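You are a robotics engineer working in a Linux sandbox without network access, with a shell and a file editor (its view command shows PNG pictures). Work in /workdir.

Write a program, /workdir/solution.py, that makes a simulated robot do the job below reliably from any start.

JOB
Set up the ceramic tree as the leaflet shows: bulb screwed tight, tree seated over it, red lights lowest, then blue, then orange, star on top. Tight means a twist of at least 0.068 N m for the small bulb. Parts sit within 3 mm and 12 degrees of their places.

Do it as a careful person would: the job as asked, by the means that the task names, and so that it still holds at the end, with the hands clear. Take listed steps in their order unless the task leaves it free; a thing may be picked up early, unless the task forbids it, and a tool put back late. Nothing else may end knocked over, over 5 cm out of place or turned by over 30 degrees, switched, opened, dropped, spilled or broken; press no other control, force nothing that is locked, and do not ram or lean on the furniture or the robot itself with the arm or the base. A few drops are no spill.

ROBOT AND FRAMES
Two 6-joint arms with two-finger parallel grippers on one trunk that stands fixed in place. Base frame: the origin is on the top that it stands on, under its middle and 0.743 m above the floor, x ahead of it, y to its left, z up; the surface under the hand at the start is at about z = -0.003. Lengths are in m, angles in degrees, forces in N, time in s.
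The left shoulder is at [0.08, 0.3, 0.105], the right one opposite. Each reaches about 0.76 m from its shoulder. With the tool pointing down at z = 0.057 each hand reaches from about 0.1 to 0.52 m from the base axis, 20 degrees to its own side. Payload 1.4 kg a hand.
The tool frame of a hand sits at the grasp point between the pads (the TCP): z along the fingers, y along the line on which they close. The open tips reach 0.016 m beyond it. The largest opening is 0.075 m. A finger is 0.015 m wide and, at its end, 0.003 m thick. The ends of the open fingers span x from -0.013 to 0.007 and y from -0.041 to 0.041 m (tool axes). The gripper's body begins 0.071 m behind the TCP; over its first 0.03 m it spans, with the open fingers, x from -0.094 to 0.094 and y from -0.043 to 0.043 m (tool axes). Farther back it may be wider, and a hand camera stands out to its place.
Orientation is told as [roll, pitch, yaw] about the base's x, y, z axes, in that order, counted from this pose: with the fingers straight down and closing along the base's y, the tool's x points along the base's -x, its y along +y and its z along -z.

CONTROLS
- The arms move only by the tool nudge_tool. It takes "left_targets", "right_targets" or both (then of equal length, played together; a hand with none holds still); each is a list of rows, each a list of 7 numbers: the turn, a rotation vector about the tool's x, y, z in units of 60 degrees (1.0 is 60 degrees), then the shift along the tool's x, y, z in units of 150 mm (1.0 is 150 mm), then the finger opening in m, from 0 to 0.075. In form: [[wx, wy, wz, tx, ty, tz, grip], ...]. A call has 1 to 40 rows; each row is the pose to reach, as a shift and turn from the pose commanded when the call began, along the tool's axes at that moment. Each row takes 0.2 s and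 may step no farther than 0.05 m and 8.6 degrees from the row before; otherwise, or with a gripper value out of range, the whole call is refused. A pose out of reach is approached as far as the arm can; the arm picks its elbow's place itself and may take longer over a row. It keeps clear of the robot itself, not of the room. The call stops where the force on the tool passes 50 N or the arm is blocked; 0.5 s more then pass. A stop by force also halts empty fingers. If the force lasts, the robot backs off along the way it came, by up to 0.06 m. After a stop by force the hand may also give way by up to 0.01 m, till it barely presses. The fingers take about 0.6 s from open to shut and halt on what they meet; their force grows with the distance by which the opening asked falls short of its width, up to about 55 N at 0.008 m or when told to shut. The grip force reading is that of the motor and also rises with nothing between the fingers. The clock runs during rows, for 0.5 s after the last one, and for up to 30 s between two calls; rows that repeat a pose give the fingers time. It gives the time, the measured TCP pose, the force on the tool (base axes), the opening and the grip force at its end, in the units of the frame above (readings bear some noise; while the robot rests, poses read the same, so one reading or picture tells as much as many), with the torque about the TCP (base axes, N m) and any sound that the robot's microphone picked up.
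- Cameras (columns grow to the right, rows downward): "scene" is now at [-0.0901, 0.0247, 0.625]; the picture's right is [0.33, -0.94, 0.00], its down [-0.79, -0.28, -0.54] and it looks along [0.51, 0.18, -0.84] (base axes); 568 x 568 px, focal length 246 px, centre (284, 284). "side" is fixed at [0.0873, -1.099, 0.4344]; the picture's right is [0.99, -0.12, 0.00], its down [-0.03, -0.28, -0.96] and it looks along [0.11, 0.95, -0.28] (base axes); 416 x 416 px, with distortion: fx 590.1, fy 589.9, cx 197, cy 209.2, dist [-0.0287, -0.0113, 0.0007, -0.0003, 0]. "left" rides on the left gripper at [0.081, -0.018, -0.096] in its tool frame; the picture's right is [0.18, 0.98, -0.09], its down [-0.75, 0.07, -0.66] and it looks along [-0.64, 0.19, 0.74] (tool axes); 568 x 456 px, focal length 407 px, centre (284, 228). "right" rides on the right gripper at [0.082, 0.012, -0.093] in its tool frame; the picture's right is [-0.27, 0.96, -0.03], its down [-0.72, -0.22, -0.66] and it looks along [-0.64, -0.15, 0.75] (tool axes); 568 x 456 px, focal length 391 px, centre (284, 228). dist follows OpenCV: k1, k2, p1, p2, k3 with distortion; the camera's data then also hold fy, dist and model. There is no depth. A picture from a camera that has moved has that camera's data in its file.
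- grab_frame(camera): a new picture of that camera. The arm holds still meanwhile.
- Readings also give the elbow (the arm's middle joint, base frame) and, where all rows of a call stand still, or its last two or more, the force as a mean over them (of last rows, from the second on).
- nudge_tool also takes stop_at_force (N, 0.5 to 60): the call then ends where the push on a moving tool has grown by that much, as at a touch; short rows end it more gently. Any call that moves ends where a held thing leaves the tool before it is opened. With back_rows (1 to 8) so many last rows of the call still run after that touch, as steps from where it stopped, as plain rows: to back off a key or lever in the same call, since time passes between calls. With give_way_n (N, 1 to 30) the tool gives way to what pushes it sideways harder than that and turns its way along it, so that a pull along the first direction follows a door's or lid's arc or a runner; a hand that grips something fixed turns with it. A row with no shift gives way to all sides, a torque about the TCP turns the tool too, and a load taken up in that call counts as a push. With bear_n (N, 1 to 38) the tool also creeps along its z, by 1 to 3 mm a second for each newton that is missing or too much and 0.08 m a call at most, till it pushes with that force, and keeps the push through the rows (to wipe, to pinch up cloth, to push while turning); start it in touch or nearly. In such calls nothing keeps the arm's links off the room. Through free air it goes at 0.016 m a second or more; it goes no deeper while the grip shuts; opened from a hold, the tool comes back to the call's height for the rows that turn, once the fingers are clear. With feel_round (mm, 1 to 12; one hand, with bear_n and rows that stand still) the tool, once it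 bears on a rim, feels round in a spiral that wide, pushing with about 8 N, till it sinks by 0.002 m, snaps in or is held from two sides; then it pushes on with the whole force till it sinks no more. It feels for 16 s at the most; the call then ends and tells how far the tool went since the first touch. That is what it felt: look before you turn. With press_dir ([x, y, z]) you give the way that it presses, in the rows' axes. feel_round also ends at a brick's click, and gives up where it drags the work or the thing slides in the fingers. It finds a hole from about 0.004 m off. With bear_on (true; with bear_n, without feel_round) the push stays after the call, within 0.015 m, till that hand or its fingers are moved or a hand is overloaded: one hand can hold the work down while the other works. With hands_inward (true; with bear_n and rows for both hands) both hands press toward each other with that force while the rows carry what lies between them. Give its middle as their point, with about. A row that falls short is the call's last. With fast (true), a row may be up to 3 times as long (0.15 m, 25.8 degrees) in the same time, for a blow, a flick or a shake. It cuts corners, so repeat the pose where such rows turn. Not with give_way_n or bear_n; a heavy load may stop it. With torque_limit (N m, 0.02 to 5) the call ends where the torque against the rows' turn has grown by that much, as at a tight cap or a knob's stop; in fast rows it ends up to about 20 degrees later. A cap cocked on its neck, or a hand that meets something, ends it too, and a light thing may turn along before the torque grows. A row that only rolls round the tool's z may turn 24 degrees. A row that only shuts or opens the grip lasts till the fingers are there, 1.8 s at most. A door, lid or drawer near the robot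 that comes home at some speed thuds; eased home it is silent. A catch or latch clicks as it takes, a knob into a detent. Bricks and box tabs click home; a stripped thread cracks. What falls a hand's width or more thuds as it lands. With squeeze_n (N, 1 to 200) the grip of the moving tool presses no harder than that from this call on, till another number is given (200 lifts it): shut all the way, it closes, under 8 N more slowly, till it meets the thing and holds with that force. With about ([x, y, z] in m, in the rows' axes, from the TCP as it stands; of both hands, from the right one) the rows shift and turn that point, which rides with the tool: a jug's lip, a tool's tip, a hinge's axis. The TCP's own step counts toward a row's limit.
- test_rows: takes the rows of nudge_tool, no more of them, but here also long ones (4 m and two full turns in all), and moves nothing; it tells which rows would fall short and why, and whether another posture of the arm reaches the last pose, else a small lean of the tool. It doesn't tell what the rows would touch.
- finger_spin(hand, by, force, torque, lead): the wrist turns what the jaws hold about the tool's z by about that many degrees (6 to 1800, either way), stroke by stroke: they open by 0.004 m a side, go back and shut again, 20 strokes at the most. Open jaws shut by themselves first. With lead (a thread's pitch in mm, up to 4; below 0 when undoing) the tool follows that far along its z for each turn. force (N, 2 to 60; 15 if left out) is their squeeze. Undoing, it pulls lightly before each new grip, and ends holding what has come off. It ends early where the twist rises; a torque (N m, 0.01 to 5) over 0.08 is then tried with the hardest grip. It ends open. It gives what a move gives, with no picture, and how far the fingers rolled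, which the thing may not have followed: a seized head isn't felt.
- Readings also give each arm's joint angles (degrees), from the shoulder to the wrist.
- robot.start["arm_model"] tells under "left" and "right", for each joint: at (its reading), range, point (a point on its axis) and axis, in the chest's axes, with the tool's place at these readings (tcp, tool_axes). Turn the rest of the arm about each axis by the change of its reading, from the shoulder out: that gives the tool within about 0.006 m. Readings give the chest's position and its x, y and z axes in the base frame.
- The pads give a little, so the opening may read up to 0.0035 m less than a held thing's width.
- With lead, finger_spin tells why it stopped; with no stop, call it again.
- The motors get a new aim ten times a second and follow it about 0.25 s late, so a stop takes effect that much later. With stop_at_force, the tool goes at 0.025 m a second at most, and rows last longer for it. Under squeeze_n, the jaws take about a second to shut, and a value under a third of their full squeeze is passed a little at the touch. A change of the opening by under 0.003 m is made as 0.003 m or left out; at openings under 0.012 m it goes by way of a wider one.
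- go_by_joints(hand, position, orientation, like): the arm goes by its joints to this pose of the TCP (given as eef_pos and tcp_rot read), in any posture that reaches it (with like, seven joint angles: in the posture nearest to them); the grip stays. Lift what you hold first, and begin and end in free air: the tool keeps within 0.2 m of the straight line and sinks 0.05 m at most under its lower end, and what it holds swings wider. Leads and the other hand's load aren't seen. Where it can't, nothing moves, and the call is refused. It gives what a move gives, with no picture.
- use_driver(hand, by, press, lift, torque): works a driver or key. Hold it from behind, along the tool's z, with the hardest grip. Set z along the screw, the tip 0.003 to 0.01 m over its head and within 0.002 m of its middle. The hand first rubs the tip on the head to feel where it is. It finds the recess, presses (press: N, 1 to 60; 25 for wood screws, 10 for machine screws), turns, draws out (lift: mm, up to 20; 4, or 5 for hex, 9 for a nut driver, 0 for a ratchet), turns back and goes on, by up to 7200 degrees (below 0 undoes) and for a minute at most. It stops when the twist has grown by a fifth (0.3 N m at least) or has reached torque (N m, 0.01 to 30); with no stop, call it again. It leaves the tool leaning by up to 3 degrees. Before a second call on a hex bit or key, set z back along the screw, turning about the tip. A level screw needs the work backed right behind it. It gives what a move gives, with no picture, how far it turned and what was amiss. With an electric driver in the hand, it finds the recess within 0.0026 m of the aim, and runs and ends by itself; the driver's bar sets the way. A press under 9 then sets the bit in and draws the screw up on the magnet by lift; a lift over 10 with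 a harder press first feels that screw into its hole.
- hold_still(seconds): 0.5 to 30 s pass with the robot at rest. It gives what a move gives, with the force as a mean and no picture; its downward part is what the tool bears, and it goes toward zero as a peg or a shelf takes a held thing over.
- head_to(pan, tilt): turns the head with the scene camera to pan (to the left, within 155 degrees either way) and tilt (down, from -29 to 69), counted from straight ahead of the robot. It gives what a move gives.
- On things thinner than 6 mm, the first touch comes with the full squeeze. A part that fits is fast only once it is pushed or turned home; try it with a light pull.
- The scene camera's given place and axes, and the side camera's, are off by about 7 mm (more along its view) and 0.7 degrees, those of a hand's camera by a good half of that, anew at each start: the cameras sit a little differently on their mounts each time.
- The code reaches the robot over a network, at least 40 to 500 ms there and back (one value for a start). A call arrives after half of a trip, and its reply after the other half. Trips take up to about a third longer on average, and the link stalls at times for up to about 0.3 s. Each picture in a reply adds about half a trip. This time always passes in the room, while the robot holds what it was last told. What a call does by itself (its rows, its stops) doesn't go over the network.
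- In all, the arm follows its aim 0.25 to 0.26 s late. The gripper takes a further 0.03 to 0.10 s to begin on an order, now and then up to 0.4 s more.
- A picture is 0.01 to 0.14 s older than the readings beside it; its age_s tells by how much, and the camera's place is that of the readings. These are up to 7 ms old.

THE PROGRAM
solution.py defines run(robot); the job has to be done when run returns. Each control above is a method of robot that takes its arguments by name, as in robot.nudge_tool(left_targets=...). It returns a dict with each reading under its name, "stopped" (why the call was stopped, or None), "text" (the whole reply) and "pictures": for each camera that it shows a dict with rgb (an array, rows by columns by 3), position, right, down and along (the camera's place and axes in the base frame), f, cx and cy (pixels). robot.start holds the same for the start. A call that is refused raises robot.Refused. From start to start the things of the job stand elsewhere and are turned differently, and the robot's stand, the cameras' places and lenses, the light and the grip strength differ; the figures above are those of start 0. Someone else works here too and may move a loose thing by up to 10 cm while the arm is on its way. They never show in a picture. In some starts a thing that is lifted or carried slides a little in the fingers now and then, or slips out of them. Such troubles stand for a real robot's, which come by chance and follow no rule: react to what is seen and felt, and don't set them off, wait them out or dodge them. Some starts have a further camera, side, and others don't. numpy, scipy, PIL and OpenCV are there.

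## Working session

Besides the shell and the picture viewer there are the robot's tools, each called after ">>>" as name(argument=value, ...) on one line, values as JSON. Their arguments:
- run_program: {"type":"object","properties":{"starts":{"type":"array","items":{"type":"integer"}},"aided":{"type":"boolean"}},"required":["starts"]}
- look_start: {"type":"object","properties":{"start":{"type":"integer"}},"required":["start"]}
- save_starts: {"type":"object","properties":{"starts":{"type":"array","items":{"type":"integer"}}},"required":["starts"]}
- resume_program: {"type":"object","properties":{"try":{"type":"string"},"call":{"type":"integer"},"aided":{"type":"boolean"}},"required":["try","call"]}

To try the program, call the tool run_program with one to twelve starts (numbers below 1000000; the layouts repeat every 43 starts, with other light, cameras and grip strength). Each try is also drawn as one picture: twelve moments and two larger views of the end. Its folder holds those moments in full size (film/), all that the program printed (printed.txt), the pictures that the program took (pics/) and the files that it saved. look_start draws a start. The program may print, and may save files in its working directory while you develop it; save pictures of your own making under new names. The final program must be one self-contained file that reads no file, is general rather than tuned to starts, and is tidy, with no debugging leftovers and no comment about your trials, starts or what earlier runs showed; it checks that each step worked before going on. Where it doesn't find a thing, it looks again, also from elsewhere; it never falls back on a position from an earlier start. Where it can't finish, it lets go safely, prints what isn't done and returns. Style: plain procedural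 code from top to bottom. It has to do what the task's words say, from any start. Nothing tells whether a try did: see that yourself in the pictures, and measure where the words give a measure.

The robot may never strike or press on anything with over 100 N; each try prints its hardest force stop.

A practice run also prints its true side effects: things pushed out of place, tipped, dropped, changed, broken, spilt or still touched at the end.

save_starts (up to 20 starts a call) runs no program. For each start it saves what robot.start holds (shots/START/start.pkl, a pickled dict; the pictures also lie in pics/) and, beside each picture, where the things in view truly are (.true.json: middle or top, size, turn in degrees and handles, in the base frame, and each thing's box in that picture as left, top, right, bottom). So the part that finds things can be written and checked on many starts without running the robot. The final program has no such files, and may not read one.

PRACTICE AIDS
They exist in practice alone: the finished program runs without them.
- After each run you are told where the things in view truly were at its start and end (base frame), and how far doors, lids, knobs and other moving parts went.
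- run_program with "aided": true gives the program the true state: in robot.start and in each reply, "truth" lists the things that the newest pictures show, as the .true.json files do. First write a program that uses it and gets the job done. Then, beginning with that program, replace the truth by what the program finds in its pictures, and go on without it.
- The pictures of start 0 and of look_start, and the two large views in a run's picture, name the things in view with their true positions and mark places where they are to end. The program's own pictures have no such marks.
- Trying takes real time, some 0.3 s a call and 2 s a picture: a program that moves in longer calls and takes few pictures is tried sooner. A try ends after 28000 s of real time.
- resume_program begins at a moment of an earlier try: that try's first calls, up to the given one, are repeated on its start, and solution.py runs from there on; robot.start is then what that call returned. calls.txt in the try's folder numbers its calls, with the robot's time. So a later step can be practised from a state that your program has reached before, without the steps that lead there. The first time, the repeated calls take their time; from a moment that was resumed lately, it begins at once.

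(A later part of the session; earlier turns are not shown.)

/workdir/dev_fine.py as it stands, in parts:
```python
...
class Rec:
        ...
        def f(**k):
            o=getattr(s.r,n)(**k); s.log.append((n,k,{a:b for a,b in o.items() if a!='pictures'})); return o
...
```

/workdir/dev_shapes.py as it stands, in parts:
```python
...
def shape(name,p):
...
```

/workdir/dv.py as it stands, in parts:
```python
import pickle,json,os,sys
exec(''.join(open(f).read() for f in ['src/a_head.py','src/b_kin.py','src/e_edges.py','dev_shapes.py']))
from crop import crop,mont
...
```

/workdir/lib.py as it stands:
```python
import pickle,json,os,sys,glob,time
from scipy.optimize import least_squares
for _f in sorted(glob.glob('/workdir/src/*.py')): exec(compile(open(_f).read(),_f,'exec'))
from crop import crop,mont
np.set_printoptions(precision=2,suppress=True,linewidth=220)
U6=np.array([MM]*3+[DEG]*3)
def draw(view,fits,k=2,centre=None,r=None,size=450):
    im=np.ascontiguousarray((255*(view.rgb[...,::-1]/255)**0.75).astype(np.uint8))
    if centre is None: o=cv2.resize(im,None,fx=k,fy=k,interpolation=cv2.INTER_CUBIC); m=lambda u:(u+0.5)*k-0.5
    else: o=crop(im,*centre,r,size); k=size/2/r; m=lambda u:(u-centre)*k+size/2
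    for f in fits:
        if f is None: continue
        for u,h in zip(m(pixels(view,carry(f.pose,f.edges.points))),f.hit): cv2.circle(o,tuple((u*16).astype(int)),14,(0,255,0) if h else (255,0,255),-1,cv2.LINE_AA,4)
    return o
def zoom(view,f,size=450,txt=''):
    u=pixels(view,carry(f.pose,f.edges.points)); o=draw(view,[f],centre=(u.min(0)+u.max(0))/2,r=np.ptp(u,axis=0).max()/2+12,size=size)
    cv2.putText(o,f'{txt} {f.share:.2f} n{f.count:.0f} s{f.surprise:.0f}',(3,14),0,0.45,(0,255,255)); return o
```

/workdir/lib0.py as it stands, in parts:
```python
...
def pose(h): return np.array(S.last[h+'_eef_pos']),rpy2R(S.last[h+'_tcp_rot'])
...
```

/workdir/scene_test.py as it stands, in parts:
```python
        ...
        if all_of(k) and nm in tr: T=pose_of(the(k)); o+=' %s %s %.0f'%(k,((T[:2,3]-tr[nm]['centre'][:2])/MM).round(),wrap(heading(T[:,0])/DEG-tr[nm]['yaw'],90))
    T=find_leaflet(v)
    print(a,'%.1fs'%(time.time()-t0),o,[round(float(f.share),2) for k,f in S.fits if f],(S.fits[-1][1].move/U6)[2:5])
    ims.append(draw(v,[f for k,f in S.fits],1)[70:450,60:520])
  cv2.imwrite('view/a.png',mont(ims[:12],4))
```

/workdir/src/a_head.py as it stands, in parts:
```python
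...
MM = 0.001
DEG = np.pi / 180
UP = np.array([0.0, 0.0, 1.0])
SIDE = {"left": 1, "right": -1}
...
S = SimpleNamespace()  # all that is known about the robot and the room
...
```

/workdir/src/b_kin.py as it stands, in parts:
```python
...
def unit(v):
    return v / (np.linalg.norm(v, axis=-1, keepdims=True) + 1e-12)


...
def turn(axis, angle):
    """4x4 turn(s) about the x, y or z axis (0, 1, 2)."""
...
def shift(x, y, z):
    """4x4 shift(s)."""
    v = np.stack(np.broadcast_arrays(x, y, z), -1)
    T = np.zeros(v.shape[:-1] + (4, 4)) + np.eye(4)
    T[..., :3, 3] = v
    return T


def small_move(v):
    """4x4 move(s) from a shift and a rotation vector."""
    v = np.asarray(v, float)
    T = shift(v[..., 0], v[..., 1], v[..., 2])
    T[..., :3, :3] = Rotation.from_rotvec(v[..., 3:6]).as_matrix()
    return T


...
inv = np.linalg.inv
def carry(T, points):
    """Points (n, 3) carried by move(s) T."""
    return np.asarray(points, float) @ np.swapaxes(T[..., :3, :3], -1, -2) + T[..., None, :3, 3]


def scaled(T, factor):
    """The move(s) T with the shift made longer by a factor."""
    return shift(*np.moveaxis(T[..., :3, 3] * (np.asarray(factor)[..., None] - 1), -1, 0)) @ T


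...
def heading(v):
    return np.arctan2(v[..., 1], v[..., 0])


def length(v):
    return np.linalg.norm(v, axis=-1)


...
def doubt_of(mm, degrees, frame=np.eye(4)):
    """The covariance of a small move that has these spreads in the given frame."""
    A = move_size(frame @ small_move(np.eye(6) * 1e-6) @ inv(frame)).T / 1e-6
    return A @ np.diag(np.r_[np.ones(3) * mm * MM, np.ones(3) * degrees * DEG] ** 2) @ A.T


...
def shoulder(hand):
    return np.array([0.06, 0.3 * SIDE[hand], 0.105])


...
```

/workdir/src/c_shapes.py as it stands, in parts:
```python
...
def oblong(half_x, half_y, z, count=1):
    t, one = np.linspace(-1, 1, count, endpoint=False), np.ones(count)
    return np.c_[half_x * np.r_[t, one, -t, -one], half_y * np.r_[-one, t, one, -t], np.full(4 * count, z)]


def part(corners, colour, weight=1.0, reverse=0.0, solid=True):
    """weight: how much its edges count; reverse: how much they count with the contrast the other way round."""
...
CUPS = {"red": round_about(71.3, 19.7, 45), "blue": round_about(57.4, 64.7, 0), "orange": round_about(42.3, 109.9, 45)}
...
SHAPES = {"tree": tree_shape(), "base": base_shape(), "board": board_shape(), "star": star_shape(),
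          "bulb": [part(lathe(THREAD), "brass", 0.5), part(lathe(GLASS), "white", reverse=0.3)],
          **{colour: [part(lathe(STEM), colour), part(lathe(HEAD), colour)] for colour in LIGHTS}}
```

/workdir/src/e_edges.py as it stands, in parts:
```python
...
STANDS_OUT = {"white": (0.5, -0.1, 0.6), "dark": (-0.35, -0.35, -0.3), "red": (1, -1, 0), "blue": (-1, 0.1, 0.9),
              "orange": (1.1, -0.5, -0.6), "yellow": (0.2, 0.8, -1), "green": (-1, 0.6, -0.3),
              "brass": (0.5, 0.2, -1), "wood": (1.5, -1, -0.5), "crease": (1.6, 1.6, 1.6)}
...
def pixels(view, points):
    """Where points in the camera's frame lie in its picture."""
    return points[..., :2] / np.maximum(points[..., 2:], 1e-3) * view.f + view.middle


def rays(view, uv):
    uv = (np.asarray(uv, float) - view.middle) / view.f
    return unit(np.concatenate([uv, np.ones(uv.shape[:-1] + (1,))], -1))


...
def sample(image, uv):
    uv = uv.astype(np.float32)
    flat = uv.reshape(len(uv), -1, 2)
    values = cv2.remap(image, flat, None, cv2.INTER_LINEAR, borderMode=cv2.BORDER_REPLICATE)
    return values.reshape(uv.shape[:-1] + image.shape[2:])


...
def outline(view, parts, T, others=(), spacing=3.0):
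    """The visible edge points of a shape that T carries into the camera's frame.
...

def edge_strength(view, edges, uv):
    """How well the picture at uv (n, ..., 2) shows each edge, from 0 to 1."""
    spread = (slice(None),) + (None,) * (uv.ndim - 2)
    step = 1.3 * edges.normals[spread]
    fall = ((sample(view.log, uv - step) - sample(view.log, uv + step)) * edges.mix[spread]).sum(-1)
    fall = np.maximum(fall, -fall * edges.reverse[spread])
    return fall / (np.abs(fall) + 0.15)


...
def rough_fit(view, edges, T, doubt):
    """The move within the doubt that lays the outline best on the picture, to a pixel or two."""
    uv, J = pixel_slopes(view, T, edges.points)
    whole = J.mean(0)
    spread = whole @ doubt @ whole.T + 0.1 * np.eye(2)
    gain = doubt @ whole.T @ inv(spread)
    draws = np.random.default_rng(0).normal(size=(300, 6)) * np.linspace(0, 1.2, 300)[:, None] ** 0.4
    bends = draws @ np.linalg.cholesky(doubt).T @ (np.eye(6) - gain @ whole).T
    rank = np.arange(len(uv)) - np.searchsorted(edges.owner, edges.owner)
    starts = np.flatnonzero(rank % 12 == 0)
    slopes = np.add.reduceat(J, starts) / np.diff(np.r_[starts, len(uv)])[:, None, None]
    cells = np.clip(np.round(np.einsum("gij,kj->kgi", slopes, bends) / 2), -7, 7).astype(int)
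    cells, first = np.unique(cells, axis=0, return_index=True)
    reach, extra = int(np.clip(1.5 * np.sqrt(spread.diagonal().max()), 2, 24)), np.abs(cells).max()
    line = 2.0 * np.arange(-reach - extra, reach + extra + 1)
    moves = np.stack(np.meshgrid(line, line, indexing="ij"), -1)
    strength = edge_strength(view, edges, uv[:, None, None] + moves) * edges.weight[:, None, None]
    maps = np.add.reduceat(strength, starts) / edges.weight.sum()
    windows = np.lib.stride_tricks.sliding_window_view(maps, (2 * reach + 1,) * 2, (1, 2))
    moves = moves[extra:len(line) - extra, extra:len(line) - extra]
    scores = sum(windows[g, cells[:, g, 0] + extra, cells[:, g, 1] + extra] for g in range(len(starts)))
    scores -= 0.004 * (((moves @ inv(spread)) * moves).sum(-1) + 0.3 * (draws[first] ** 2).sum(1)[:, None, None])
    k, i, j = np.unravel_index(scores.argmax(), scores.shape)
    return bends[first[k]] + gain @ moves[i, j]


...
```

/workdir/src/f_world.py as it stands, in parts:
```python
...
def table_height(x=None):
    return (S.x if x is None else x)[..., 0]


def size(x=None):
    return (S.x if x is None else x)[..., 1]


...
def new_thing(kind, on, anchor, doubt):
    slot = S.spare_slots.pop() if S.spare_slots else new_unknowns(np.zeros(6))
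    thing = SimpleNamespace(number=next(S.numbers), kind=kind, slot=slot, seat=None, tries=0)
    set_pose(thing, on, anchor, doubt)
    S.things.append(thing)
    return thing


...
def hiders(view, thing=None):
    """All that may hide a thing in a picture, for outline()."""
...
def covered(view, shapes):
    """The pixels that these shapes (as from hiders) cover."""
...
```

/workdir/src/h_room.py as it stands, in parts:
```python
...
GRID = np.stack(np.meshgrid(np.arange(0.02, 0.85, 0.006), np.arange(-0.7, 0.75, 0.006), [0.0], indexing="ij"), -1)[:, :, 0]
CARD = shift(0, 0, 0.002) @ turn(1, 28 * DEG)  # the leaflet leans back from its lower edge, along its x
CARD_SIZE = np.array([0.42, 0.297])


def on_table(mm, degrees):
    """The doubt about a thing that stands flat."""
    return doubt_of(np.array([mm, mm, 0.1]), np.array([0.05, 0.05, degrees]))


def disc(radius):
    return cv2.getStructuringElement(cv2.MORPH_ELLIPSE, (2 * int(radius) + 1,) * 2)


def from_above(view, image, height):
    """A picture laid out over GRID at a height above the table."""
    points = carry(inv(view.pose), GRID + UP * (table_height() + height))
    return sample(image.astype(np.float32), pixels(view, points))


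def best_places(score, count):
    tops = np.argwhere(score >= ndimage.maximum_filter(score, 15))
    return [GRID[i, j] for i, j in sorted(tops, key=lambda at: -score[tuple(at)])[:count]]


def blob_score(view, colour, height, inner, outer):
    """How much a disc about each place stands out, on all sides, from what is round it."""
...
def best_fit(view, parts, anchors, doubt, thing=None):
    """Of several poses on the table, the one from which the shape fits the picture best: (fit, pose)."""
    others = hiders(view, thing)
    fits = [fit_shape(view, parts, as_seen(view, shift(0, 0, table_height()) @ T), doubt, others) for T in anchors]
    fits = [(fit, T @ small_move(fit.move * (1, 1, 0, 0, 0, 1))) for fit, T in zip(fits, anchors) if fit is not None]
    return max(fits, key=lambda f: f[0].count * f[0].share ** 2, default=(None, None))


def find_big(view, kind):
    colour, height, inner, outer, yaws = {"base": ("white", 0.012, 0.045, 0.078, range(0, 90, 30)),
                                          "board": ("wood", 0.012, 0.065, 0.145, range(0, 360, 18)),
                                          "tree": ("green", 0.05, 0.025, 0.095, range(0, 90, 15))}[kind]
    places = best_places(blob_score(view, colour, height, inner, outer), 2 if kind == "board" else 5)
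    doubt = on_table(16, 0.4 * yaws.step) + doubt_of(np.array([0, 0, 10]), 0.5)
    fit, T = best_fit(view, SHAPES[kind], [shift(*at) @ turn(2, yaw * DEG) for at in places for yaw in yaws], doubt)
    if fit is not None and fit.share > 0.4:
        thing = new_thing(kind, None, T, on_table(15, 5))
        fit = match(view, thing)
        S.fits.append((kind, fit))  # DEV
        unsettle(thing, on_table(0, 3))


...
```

View /workdir/view/a.png

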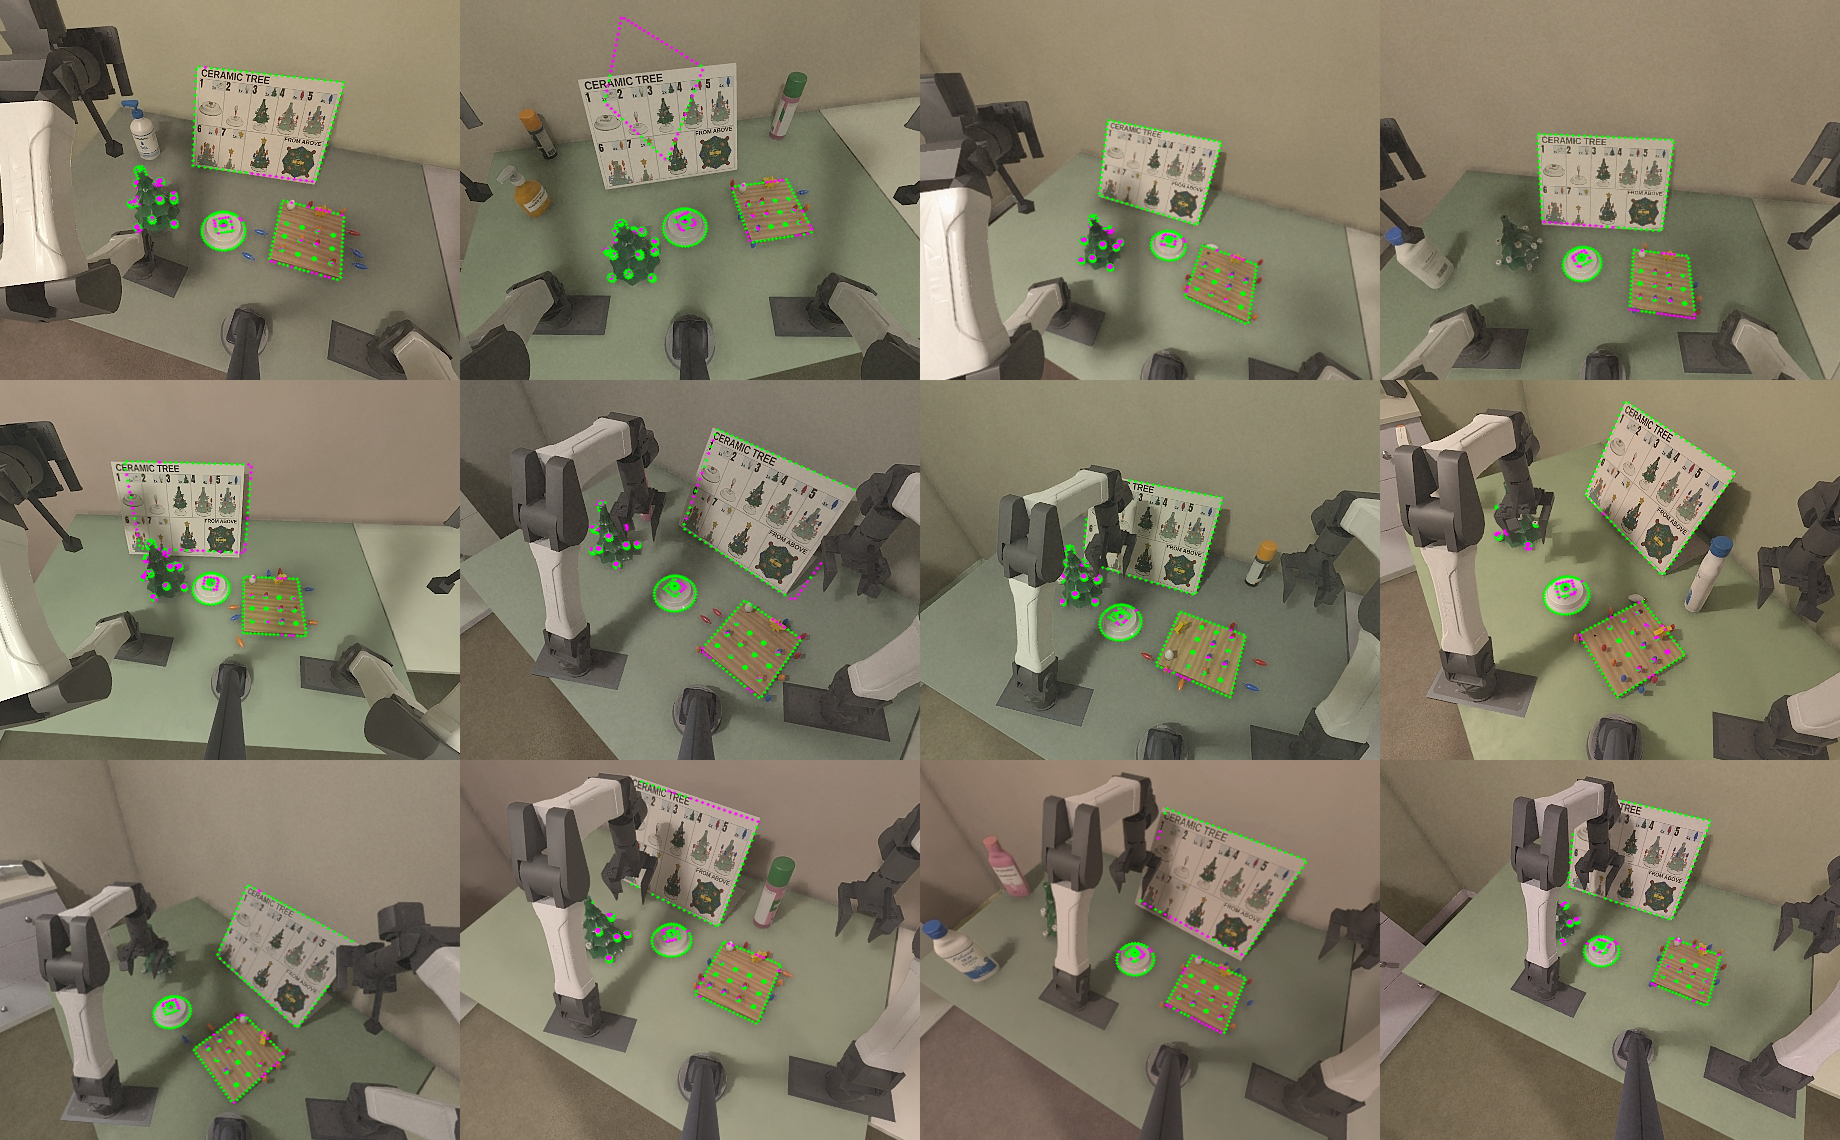

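```bash
cd /workdir && python - <<'EOF'
s=open('src/h_room.py').read()
i=s.index('def find_big')
s=s[:i]+'''def table_colour(view):
    near = (length(GRID - (0.25, 0, 0)) < 0.3) & (from_above(view, covered(view, hiders(view)), 0) == 0)
    return np.median(from_above(view, view.log, 0)[near], axis=0)


def tree_guesses(view):
    """Places and turns at which bright spots lie like the tree's cups round something dark or green."""
    free = 1 - covered(view, hiders(view))
    spots = cv2.morphologyEx(view.log @ np.float32(STANDS_OUT["white"]), cv2.MORPH_TOPHAT, disc(5))
    spots = np.clip(cv2.dilate(cv2.GaussianBlur(spots, (0, 0), 1), disc(1)), 0, 0.6) * free
    green = np.clip((view.log - table_colour(view)) @ STANDS_OUT["green"], 0, 0.5) * free
    body = sum(cv2.GaussianBlur(from_above(view, green, z), (0, 0), 3) for z in (0.02, 0.06, 0.1))
    scores = np.zeros((12,) + body.shape)
    for cups in CUPS.values():
        level = from_above(view, spots, cups[0][2] * MM * size())
        for k, score in enumerate(scores):
            for cup in carry(turn(2, k * 7.5 * DEG), cups) * MM * size():
                score += ndimage.shift(level, -cup[:2] / 0.006, order=0) * body
    return [shift(*at) @ turn(2, yaw * DEG) for at in best_places(scores.max(0), 5) for yaw in range(0, 90, 15)]


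def find_big(view, kind):
    """Looks for the base, the board or the tree all over the table."""
    if kind == "base":
        guesses = [shift(*at) for at in best_places(blob_score(view, "white", 0.012, 0.045, 0.078), 6)]
    elif kind == "board":
        guesses = [shift(*at) @ turn(2, yaw * DEG) for yaw in range(0, 360, 18)
                   for at in best_places(blob_score(view, "wood", 0.012, 0.065, 0.145), 2)]
    else:
        guesses = tree_guesses(view)
    fit, T = best_fit(view, SHAPES[kind], guesses, on_table(16, 7) + doubt_of(np.array([0, 0, 12]), 0.5))
    S.fits.append((kind, fit))  # DEV
    if fit is not None and fit.share > (0.4 if kind == "tree" else 0.55):
        return new_thing(kind, None, T, on_table(15, 5))


def find_leaflet(view):
    """The pose of the middle of the leaflet's lower edge, or None."""
    ink = cv2.morphologyEx(view.log.mean(-1), cv2.MORPH_BLACKHAT, disc(4)) > 0.3
    ink = ink & (cv2.dilate(covered(view, hiders(view)), disc(4)) == 0)
    guesses = []
    for at in best_places(cv2.GaussianBlur(from_above(view, ink, 0.13), (0, 0), 12), 2):
        places = GRID[length(GRID - at + 0.07 * unit(at)) < 0.2]
        for yaw in np.arange(-60, 61, 3) * DEG:
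            T = shift(0, 0, table_height()) @ turn(2, yaw)
            edges = outline(view, LEAFLET, inv(view.pose) @ shift(*places.mean(0)) @ T, spacing=14)
            if len(edges.points) > 8:
                uv = pixels(view, carry(inv(view.pose), carry(T, edges.points)[:, None] + places))
                score = edge_strength(view, edges, uv, 2.5).mean(0)
                guesses.append((score.max(), shift(*places[score.argmax()]) @ turn(2, yaw)))
    guesses = [T for _, T in sorted(guesses, key=lambda guess: -guess[0])[:8]]
    parts = [part(LEAFLET[0].corners / MM / size(), "white", reverse=0.6, solid=False)]
    fit, T = best_fit(view, parts, guesses, on_table(12, 2) + doubt_of(np.array([0, 0, 8]), 1))
    S.fits.append(("leaflet", fit))  # DEV
    return shift(0, 0, table_height()) @ T if fit is not None and fit.share > 0.45 else None


def find_bottles(view):
    """The feet of other things that stand on the table."""
    shapes = hiders(view)
    if S.leaflet is not None:
        shapes.append((LEAFLET, inv(view.pose) @ S.leaflet, 0))
    known = cv2.dilate(covered(view, shapes), disc(2))
    off = cv2.GaussianBlur(view.log, (0, 0), 1) - table_colour(view)
    light = off.mean(-1)
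    foreign = np.maximum(length(off - light[..., None]) / (0.09 + 0.07 * np.abs(light)), light / 0.35)
    foreign = np.clip(np.maximum(foreign, -light / 0.85) * 2 - 1.3, 0, 1) * (1 - known)
    feet = GRID.reshape(-1, 1, 3) + UP * table_height()
    away = unit((feet - view.pose[:3, 3]) * (1, 1, 0))
    across, column = np.cross(UP, away), feet + UP * np.linspace(0.01, 0.11, 6)[:, None]

    def at(image, points):
        return sample(image.astype(np.float32), np.swapaxes(pixels(view, carry(inv(view.pose), points)), 0, 1)
                      .reshape(-1, GRID.shape[1], 2)).reshape(-1, *GRID.shape[:2], *image.shape[2:])

    def side(radius):
        step = length(at(view.log, column + across * (radius - 0.005)) - at(view.log, column + across * (radius + 0.005)))
        return np.minimum(step / 0.35, 1).mean(0)

    sides = np.max([np.sqrt(side(r) * side(-r)) for r in (0.02, 0.026, 0.032, 0.038, 0.045)], axis=0)
    body = np.mean([at(foreign, column + across * r).mean(0) for r in (-0.012, 0, 0.012)], axis=0)
    before = at(foreign, feet - away * np.array([0.045, 0.06, 0.075])[:, None]).mean(0)
    score = sides * body * (1 - before) * (length(GRID) > 0.25)
    for hand in SIDE:
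        score *= length((GRID - shoulder(hand))[..., :2]) > 0.15
    if S.leaflet is not None:
        score *= carry(inv(S.leaflet), GRID)[..., 0] < 0.22
    bottles = []
    for foot in best_places(score, 6):
        near = [length((foot - other) * (1, 1, 0)) < 0.07 for other in bottles]
        if score[length(GRID - foot) < 1e-6][0] > 0.42 and not any(near):
            bottles.append(foot + UP * table_height())
    S.dbg = score  # DEV
    return bottles

'''
s=s.replace('''CARD = shift(0, 0, 0.002) @ turn(1, 28 * DEG)  # the leaflet leans back from its lower edge, along its x
CARD_SIZE = np.array([0.42, 0.297])
''','''CARD = turn(1, 28 * DEG)  # the leaflet leans back from its lower edge
LEAFLET = [part(carry(CARD, oblong(210, 148.5, 0, 8)[:, [2, 0, 1]] + (0, 0, 151)), "white", reverse=0.6, solid=False)]
''')
s=s.replace('''    fits = [(fit, T @ small_move(fit.move * (1, 1, 0, 0, 0, 1))) for fit, T in zip(fits, anchors) if fit is not None]
    return max(fits, key=lambda f: f[0].count * f[0].share ** 2, default=(None, None))
''','''    fit = max(filter(None, fits), key=lambda f: f.count * f.share ** 2, default=None)
    if fit is None:
        return None, None
    T = view.pose @ scaled(fit.pose, size())
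    return fit, shift(*at_height(view, pixels(view, fit.pose[:3, 3]), 0)[:2], 0) @ turn(2, heading(T[:, 0]))
''')
s=s.replace('''def best_places''','''def at_height(view, uv, height):
    """The point that a pixel shows, if it lies at this height above the table."""
    eye, ray = view.pose[:3, 3], view.pose[:3, :3] @ rays(view, uv)
    return eye + ray * (table_height() + height - eye[2]) / min(ray[2], -0.05)


def best_places''')
open('src/h_room.py','w').write(s)
s=open('src/e_edges.py').read()
s=s.replace('def edge_strength(view, edges, uv):','def edge_strength(view, edges, uv, width=1.3):').replace('step = 1.3 * edges','step = width * edges').replace(', 2, 24)), np.abs',', 2, 36)), np.abs')
open('src/e_edges.py','w').write(s)
s=open('scene_test.py').read()
s=s.replace("    T=find_leaflet(v)\n","    S.leaflet=find_leaflet(v); B=find_bottles(v); o+=' B'+str([round(float(S.dbg[length((GRID-b)[...,:2])<1e-6][0]),2) for b in B])\n")
s=s.replace("    ims.append(draw(v,[f for k,f in S.fits],1)[70:450,60:520])","""    im=draw(v,[f for k,f in S.fits],1)
    for b in B: cv2.line(im,*[tuple(u) for u in pixels(v,carry(inv(v.pose),[b,b+UP*.2])).astype(int).tolist()],(0,0,255),2)
    ims.append(im[70:450,40:520])""").replace(",(S.fits[-1][1].move/U6)[2:5]","")
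open('scene_test.py','w').write(s)
EOF
python scene_test.py 009_start0 009_start2 009_start13 009_start4 008_start26 3 10 15 17 7 11 18
```

```text
009_start0 3.3s  base [-4.  1.] -24 tree [ 2. -1.] -3 B[0.76, 0.45] [0.88, 0.83, 0.62, 0.92]
009_start2 3.4s  base [ -3. -11.] -8 tree [ -3. -11.] 0 B[0.96, 0.92, 0.83, 0.82, 0.79, 0.69] [0.86, 0.74, 0.81, 0.28]
009_start13 3.4s  base [-3.  0.] -7 tree [-5.  1.] 0 B[0.45] [0.87, 0.82, 0.59, 1.0]
009_start4 3.6s  base [-5.  2.] -22 tree [-1.  2.] -0 B[0.7, 0.6, 0.59] [0.85, 0.76, 0.61, 0.88]
008_start26 3.2s  base [13. 14.] 15 tree [ 8. 16.] 2 B[0.48] [0.86, 0.81, 0.59, 0.94]
3 3.6s  base [ 3. -5.] 32 tree [  3. -10.] -1 B[] [0.83, 0.84, 0.52, 0.95]
10 3.3s  base [ 2. -3.] 23 tree [ 2. -2.] 0 B[0.61] [0.87, 0.83, 0.64, 1.0]
15 3.5s  base [-3. 10.] 39 B[1.0, 0.57, 0.46] [0.87, 0.69, 0.38, 1.0]
17 3.3s  base [-2.  3.] -31 B[] [0.85, 0.82, 0.4, 1.0]
7 3.5s  base [ 3. -1.] -35 board [ 2. -5.] -0 tree [-1.  2.] 2 B[0.77, 0.46] [0.88, 0.84, 0.6, 0.87]
11 3.4s  base [-3.  5.] 37 tree [ 184. -445.] -2 B[0.95, 0.6] [0.85, 0.79, 0.43, 1.0]
18 3.2s  base [  8. -11.] -17 board [10. -8.] -1 tree [ 249. -306.] 24 B[0.48] [0.68, 0.81, 0.45, 1.0]
```

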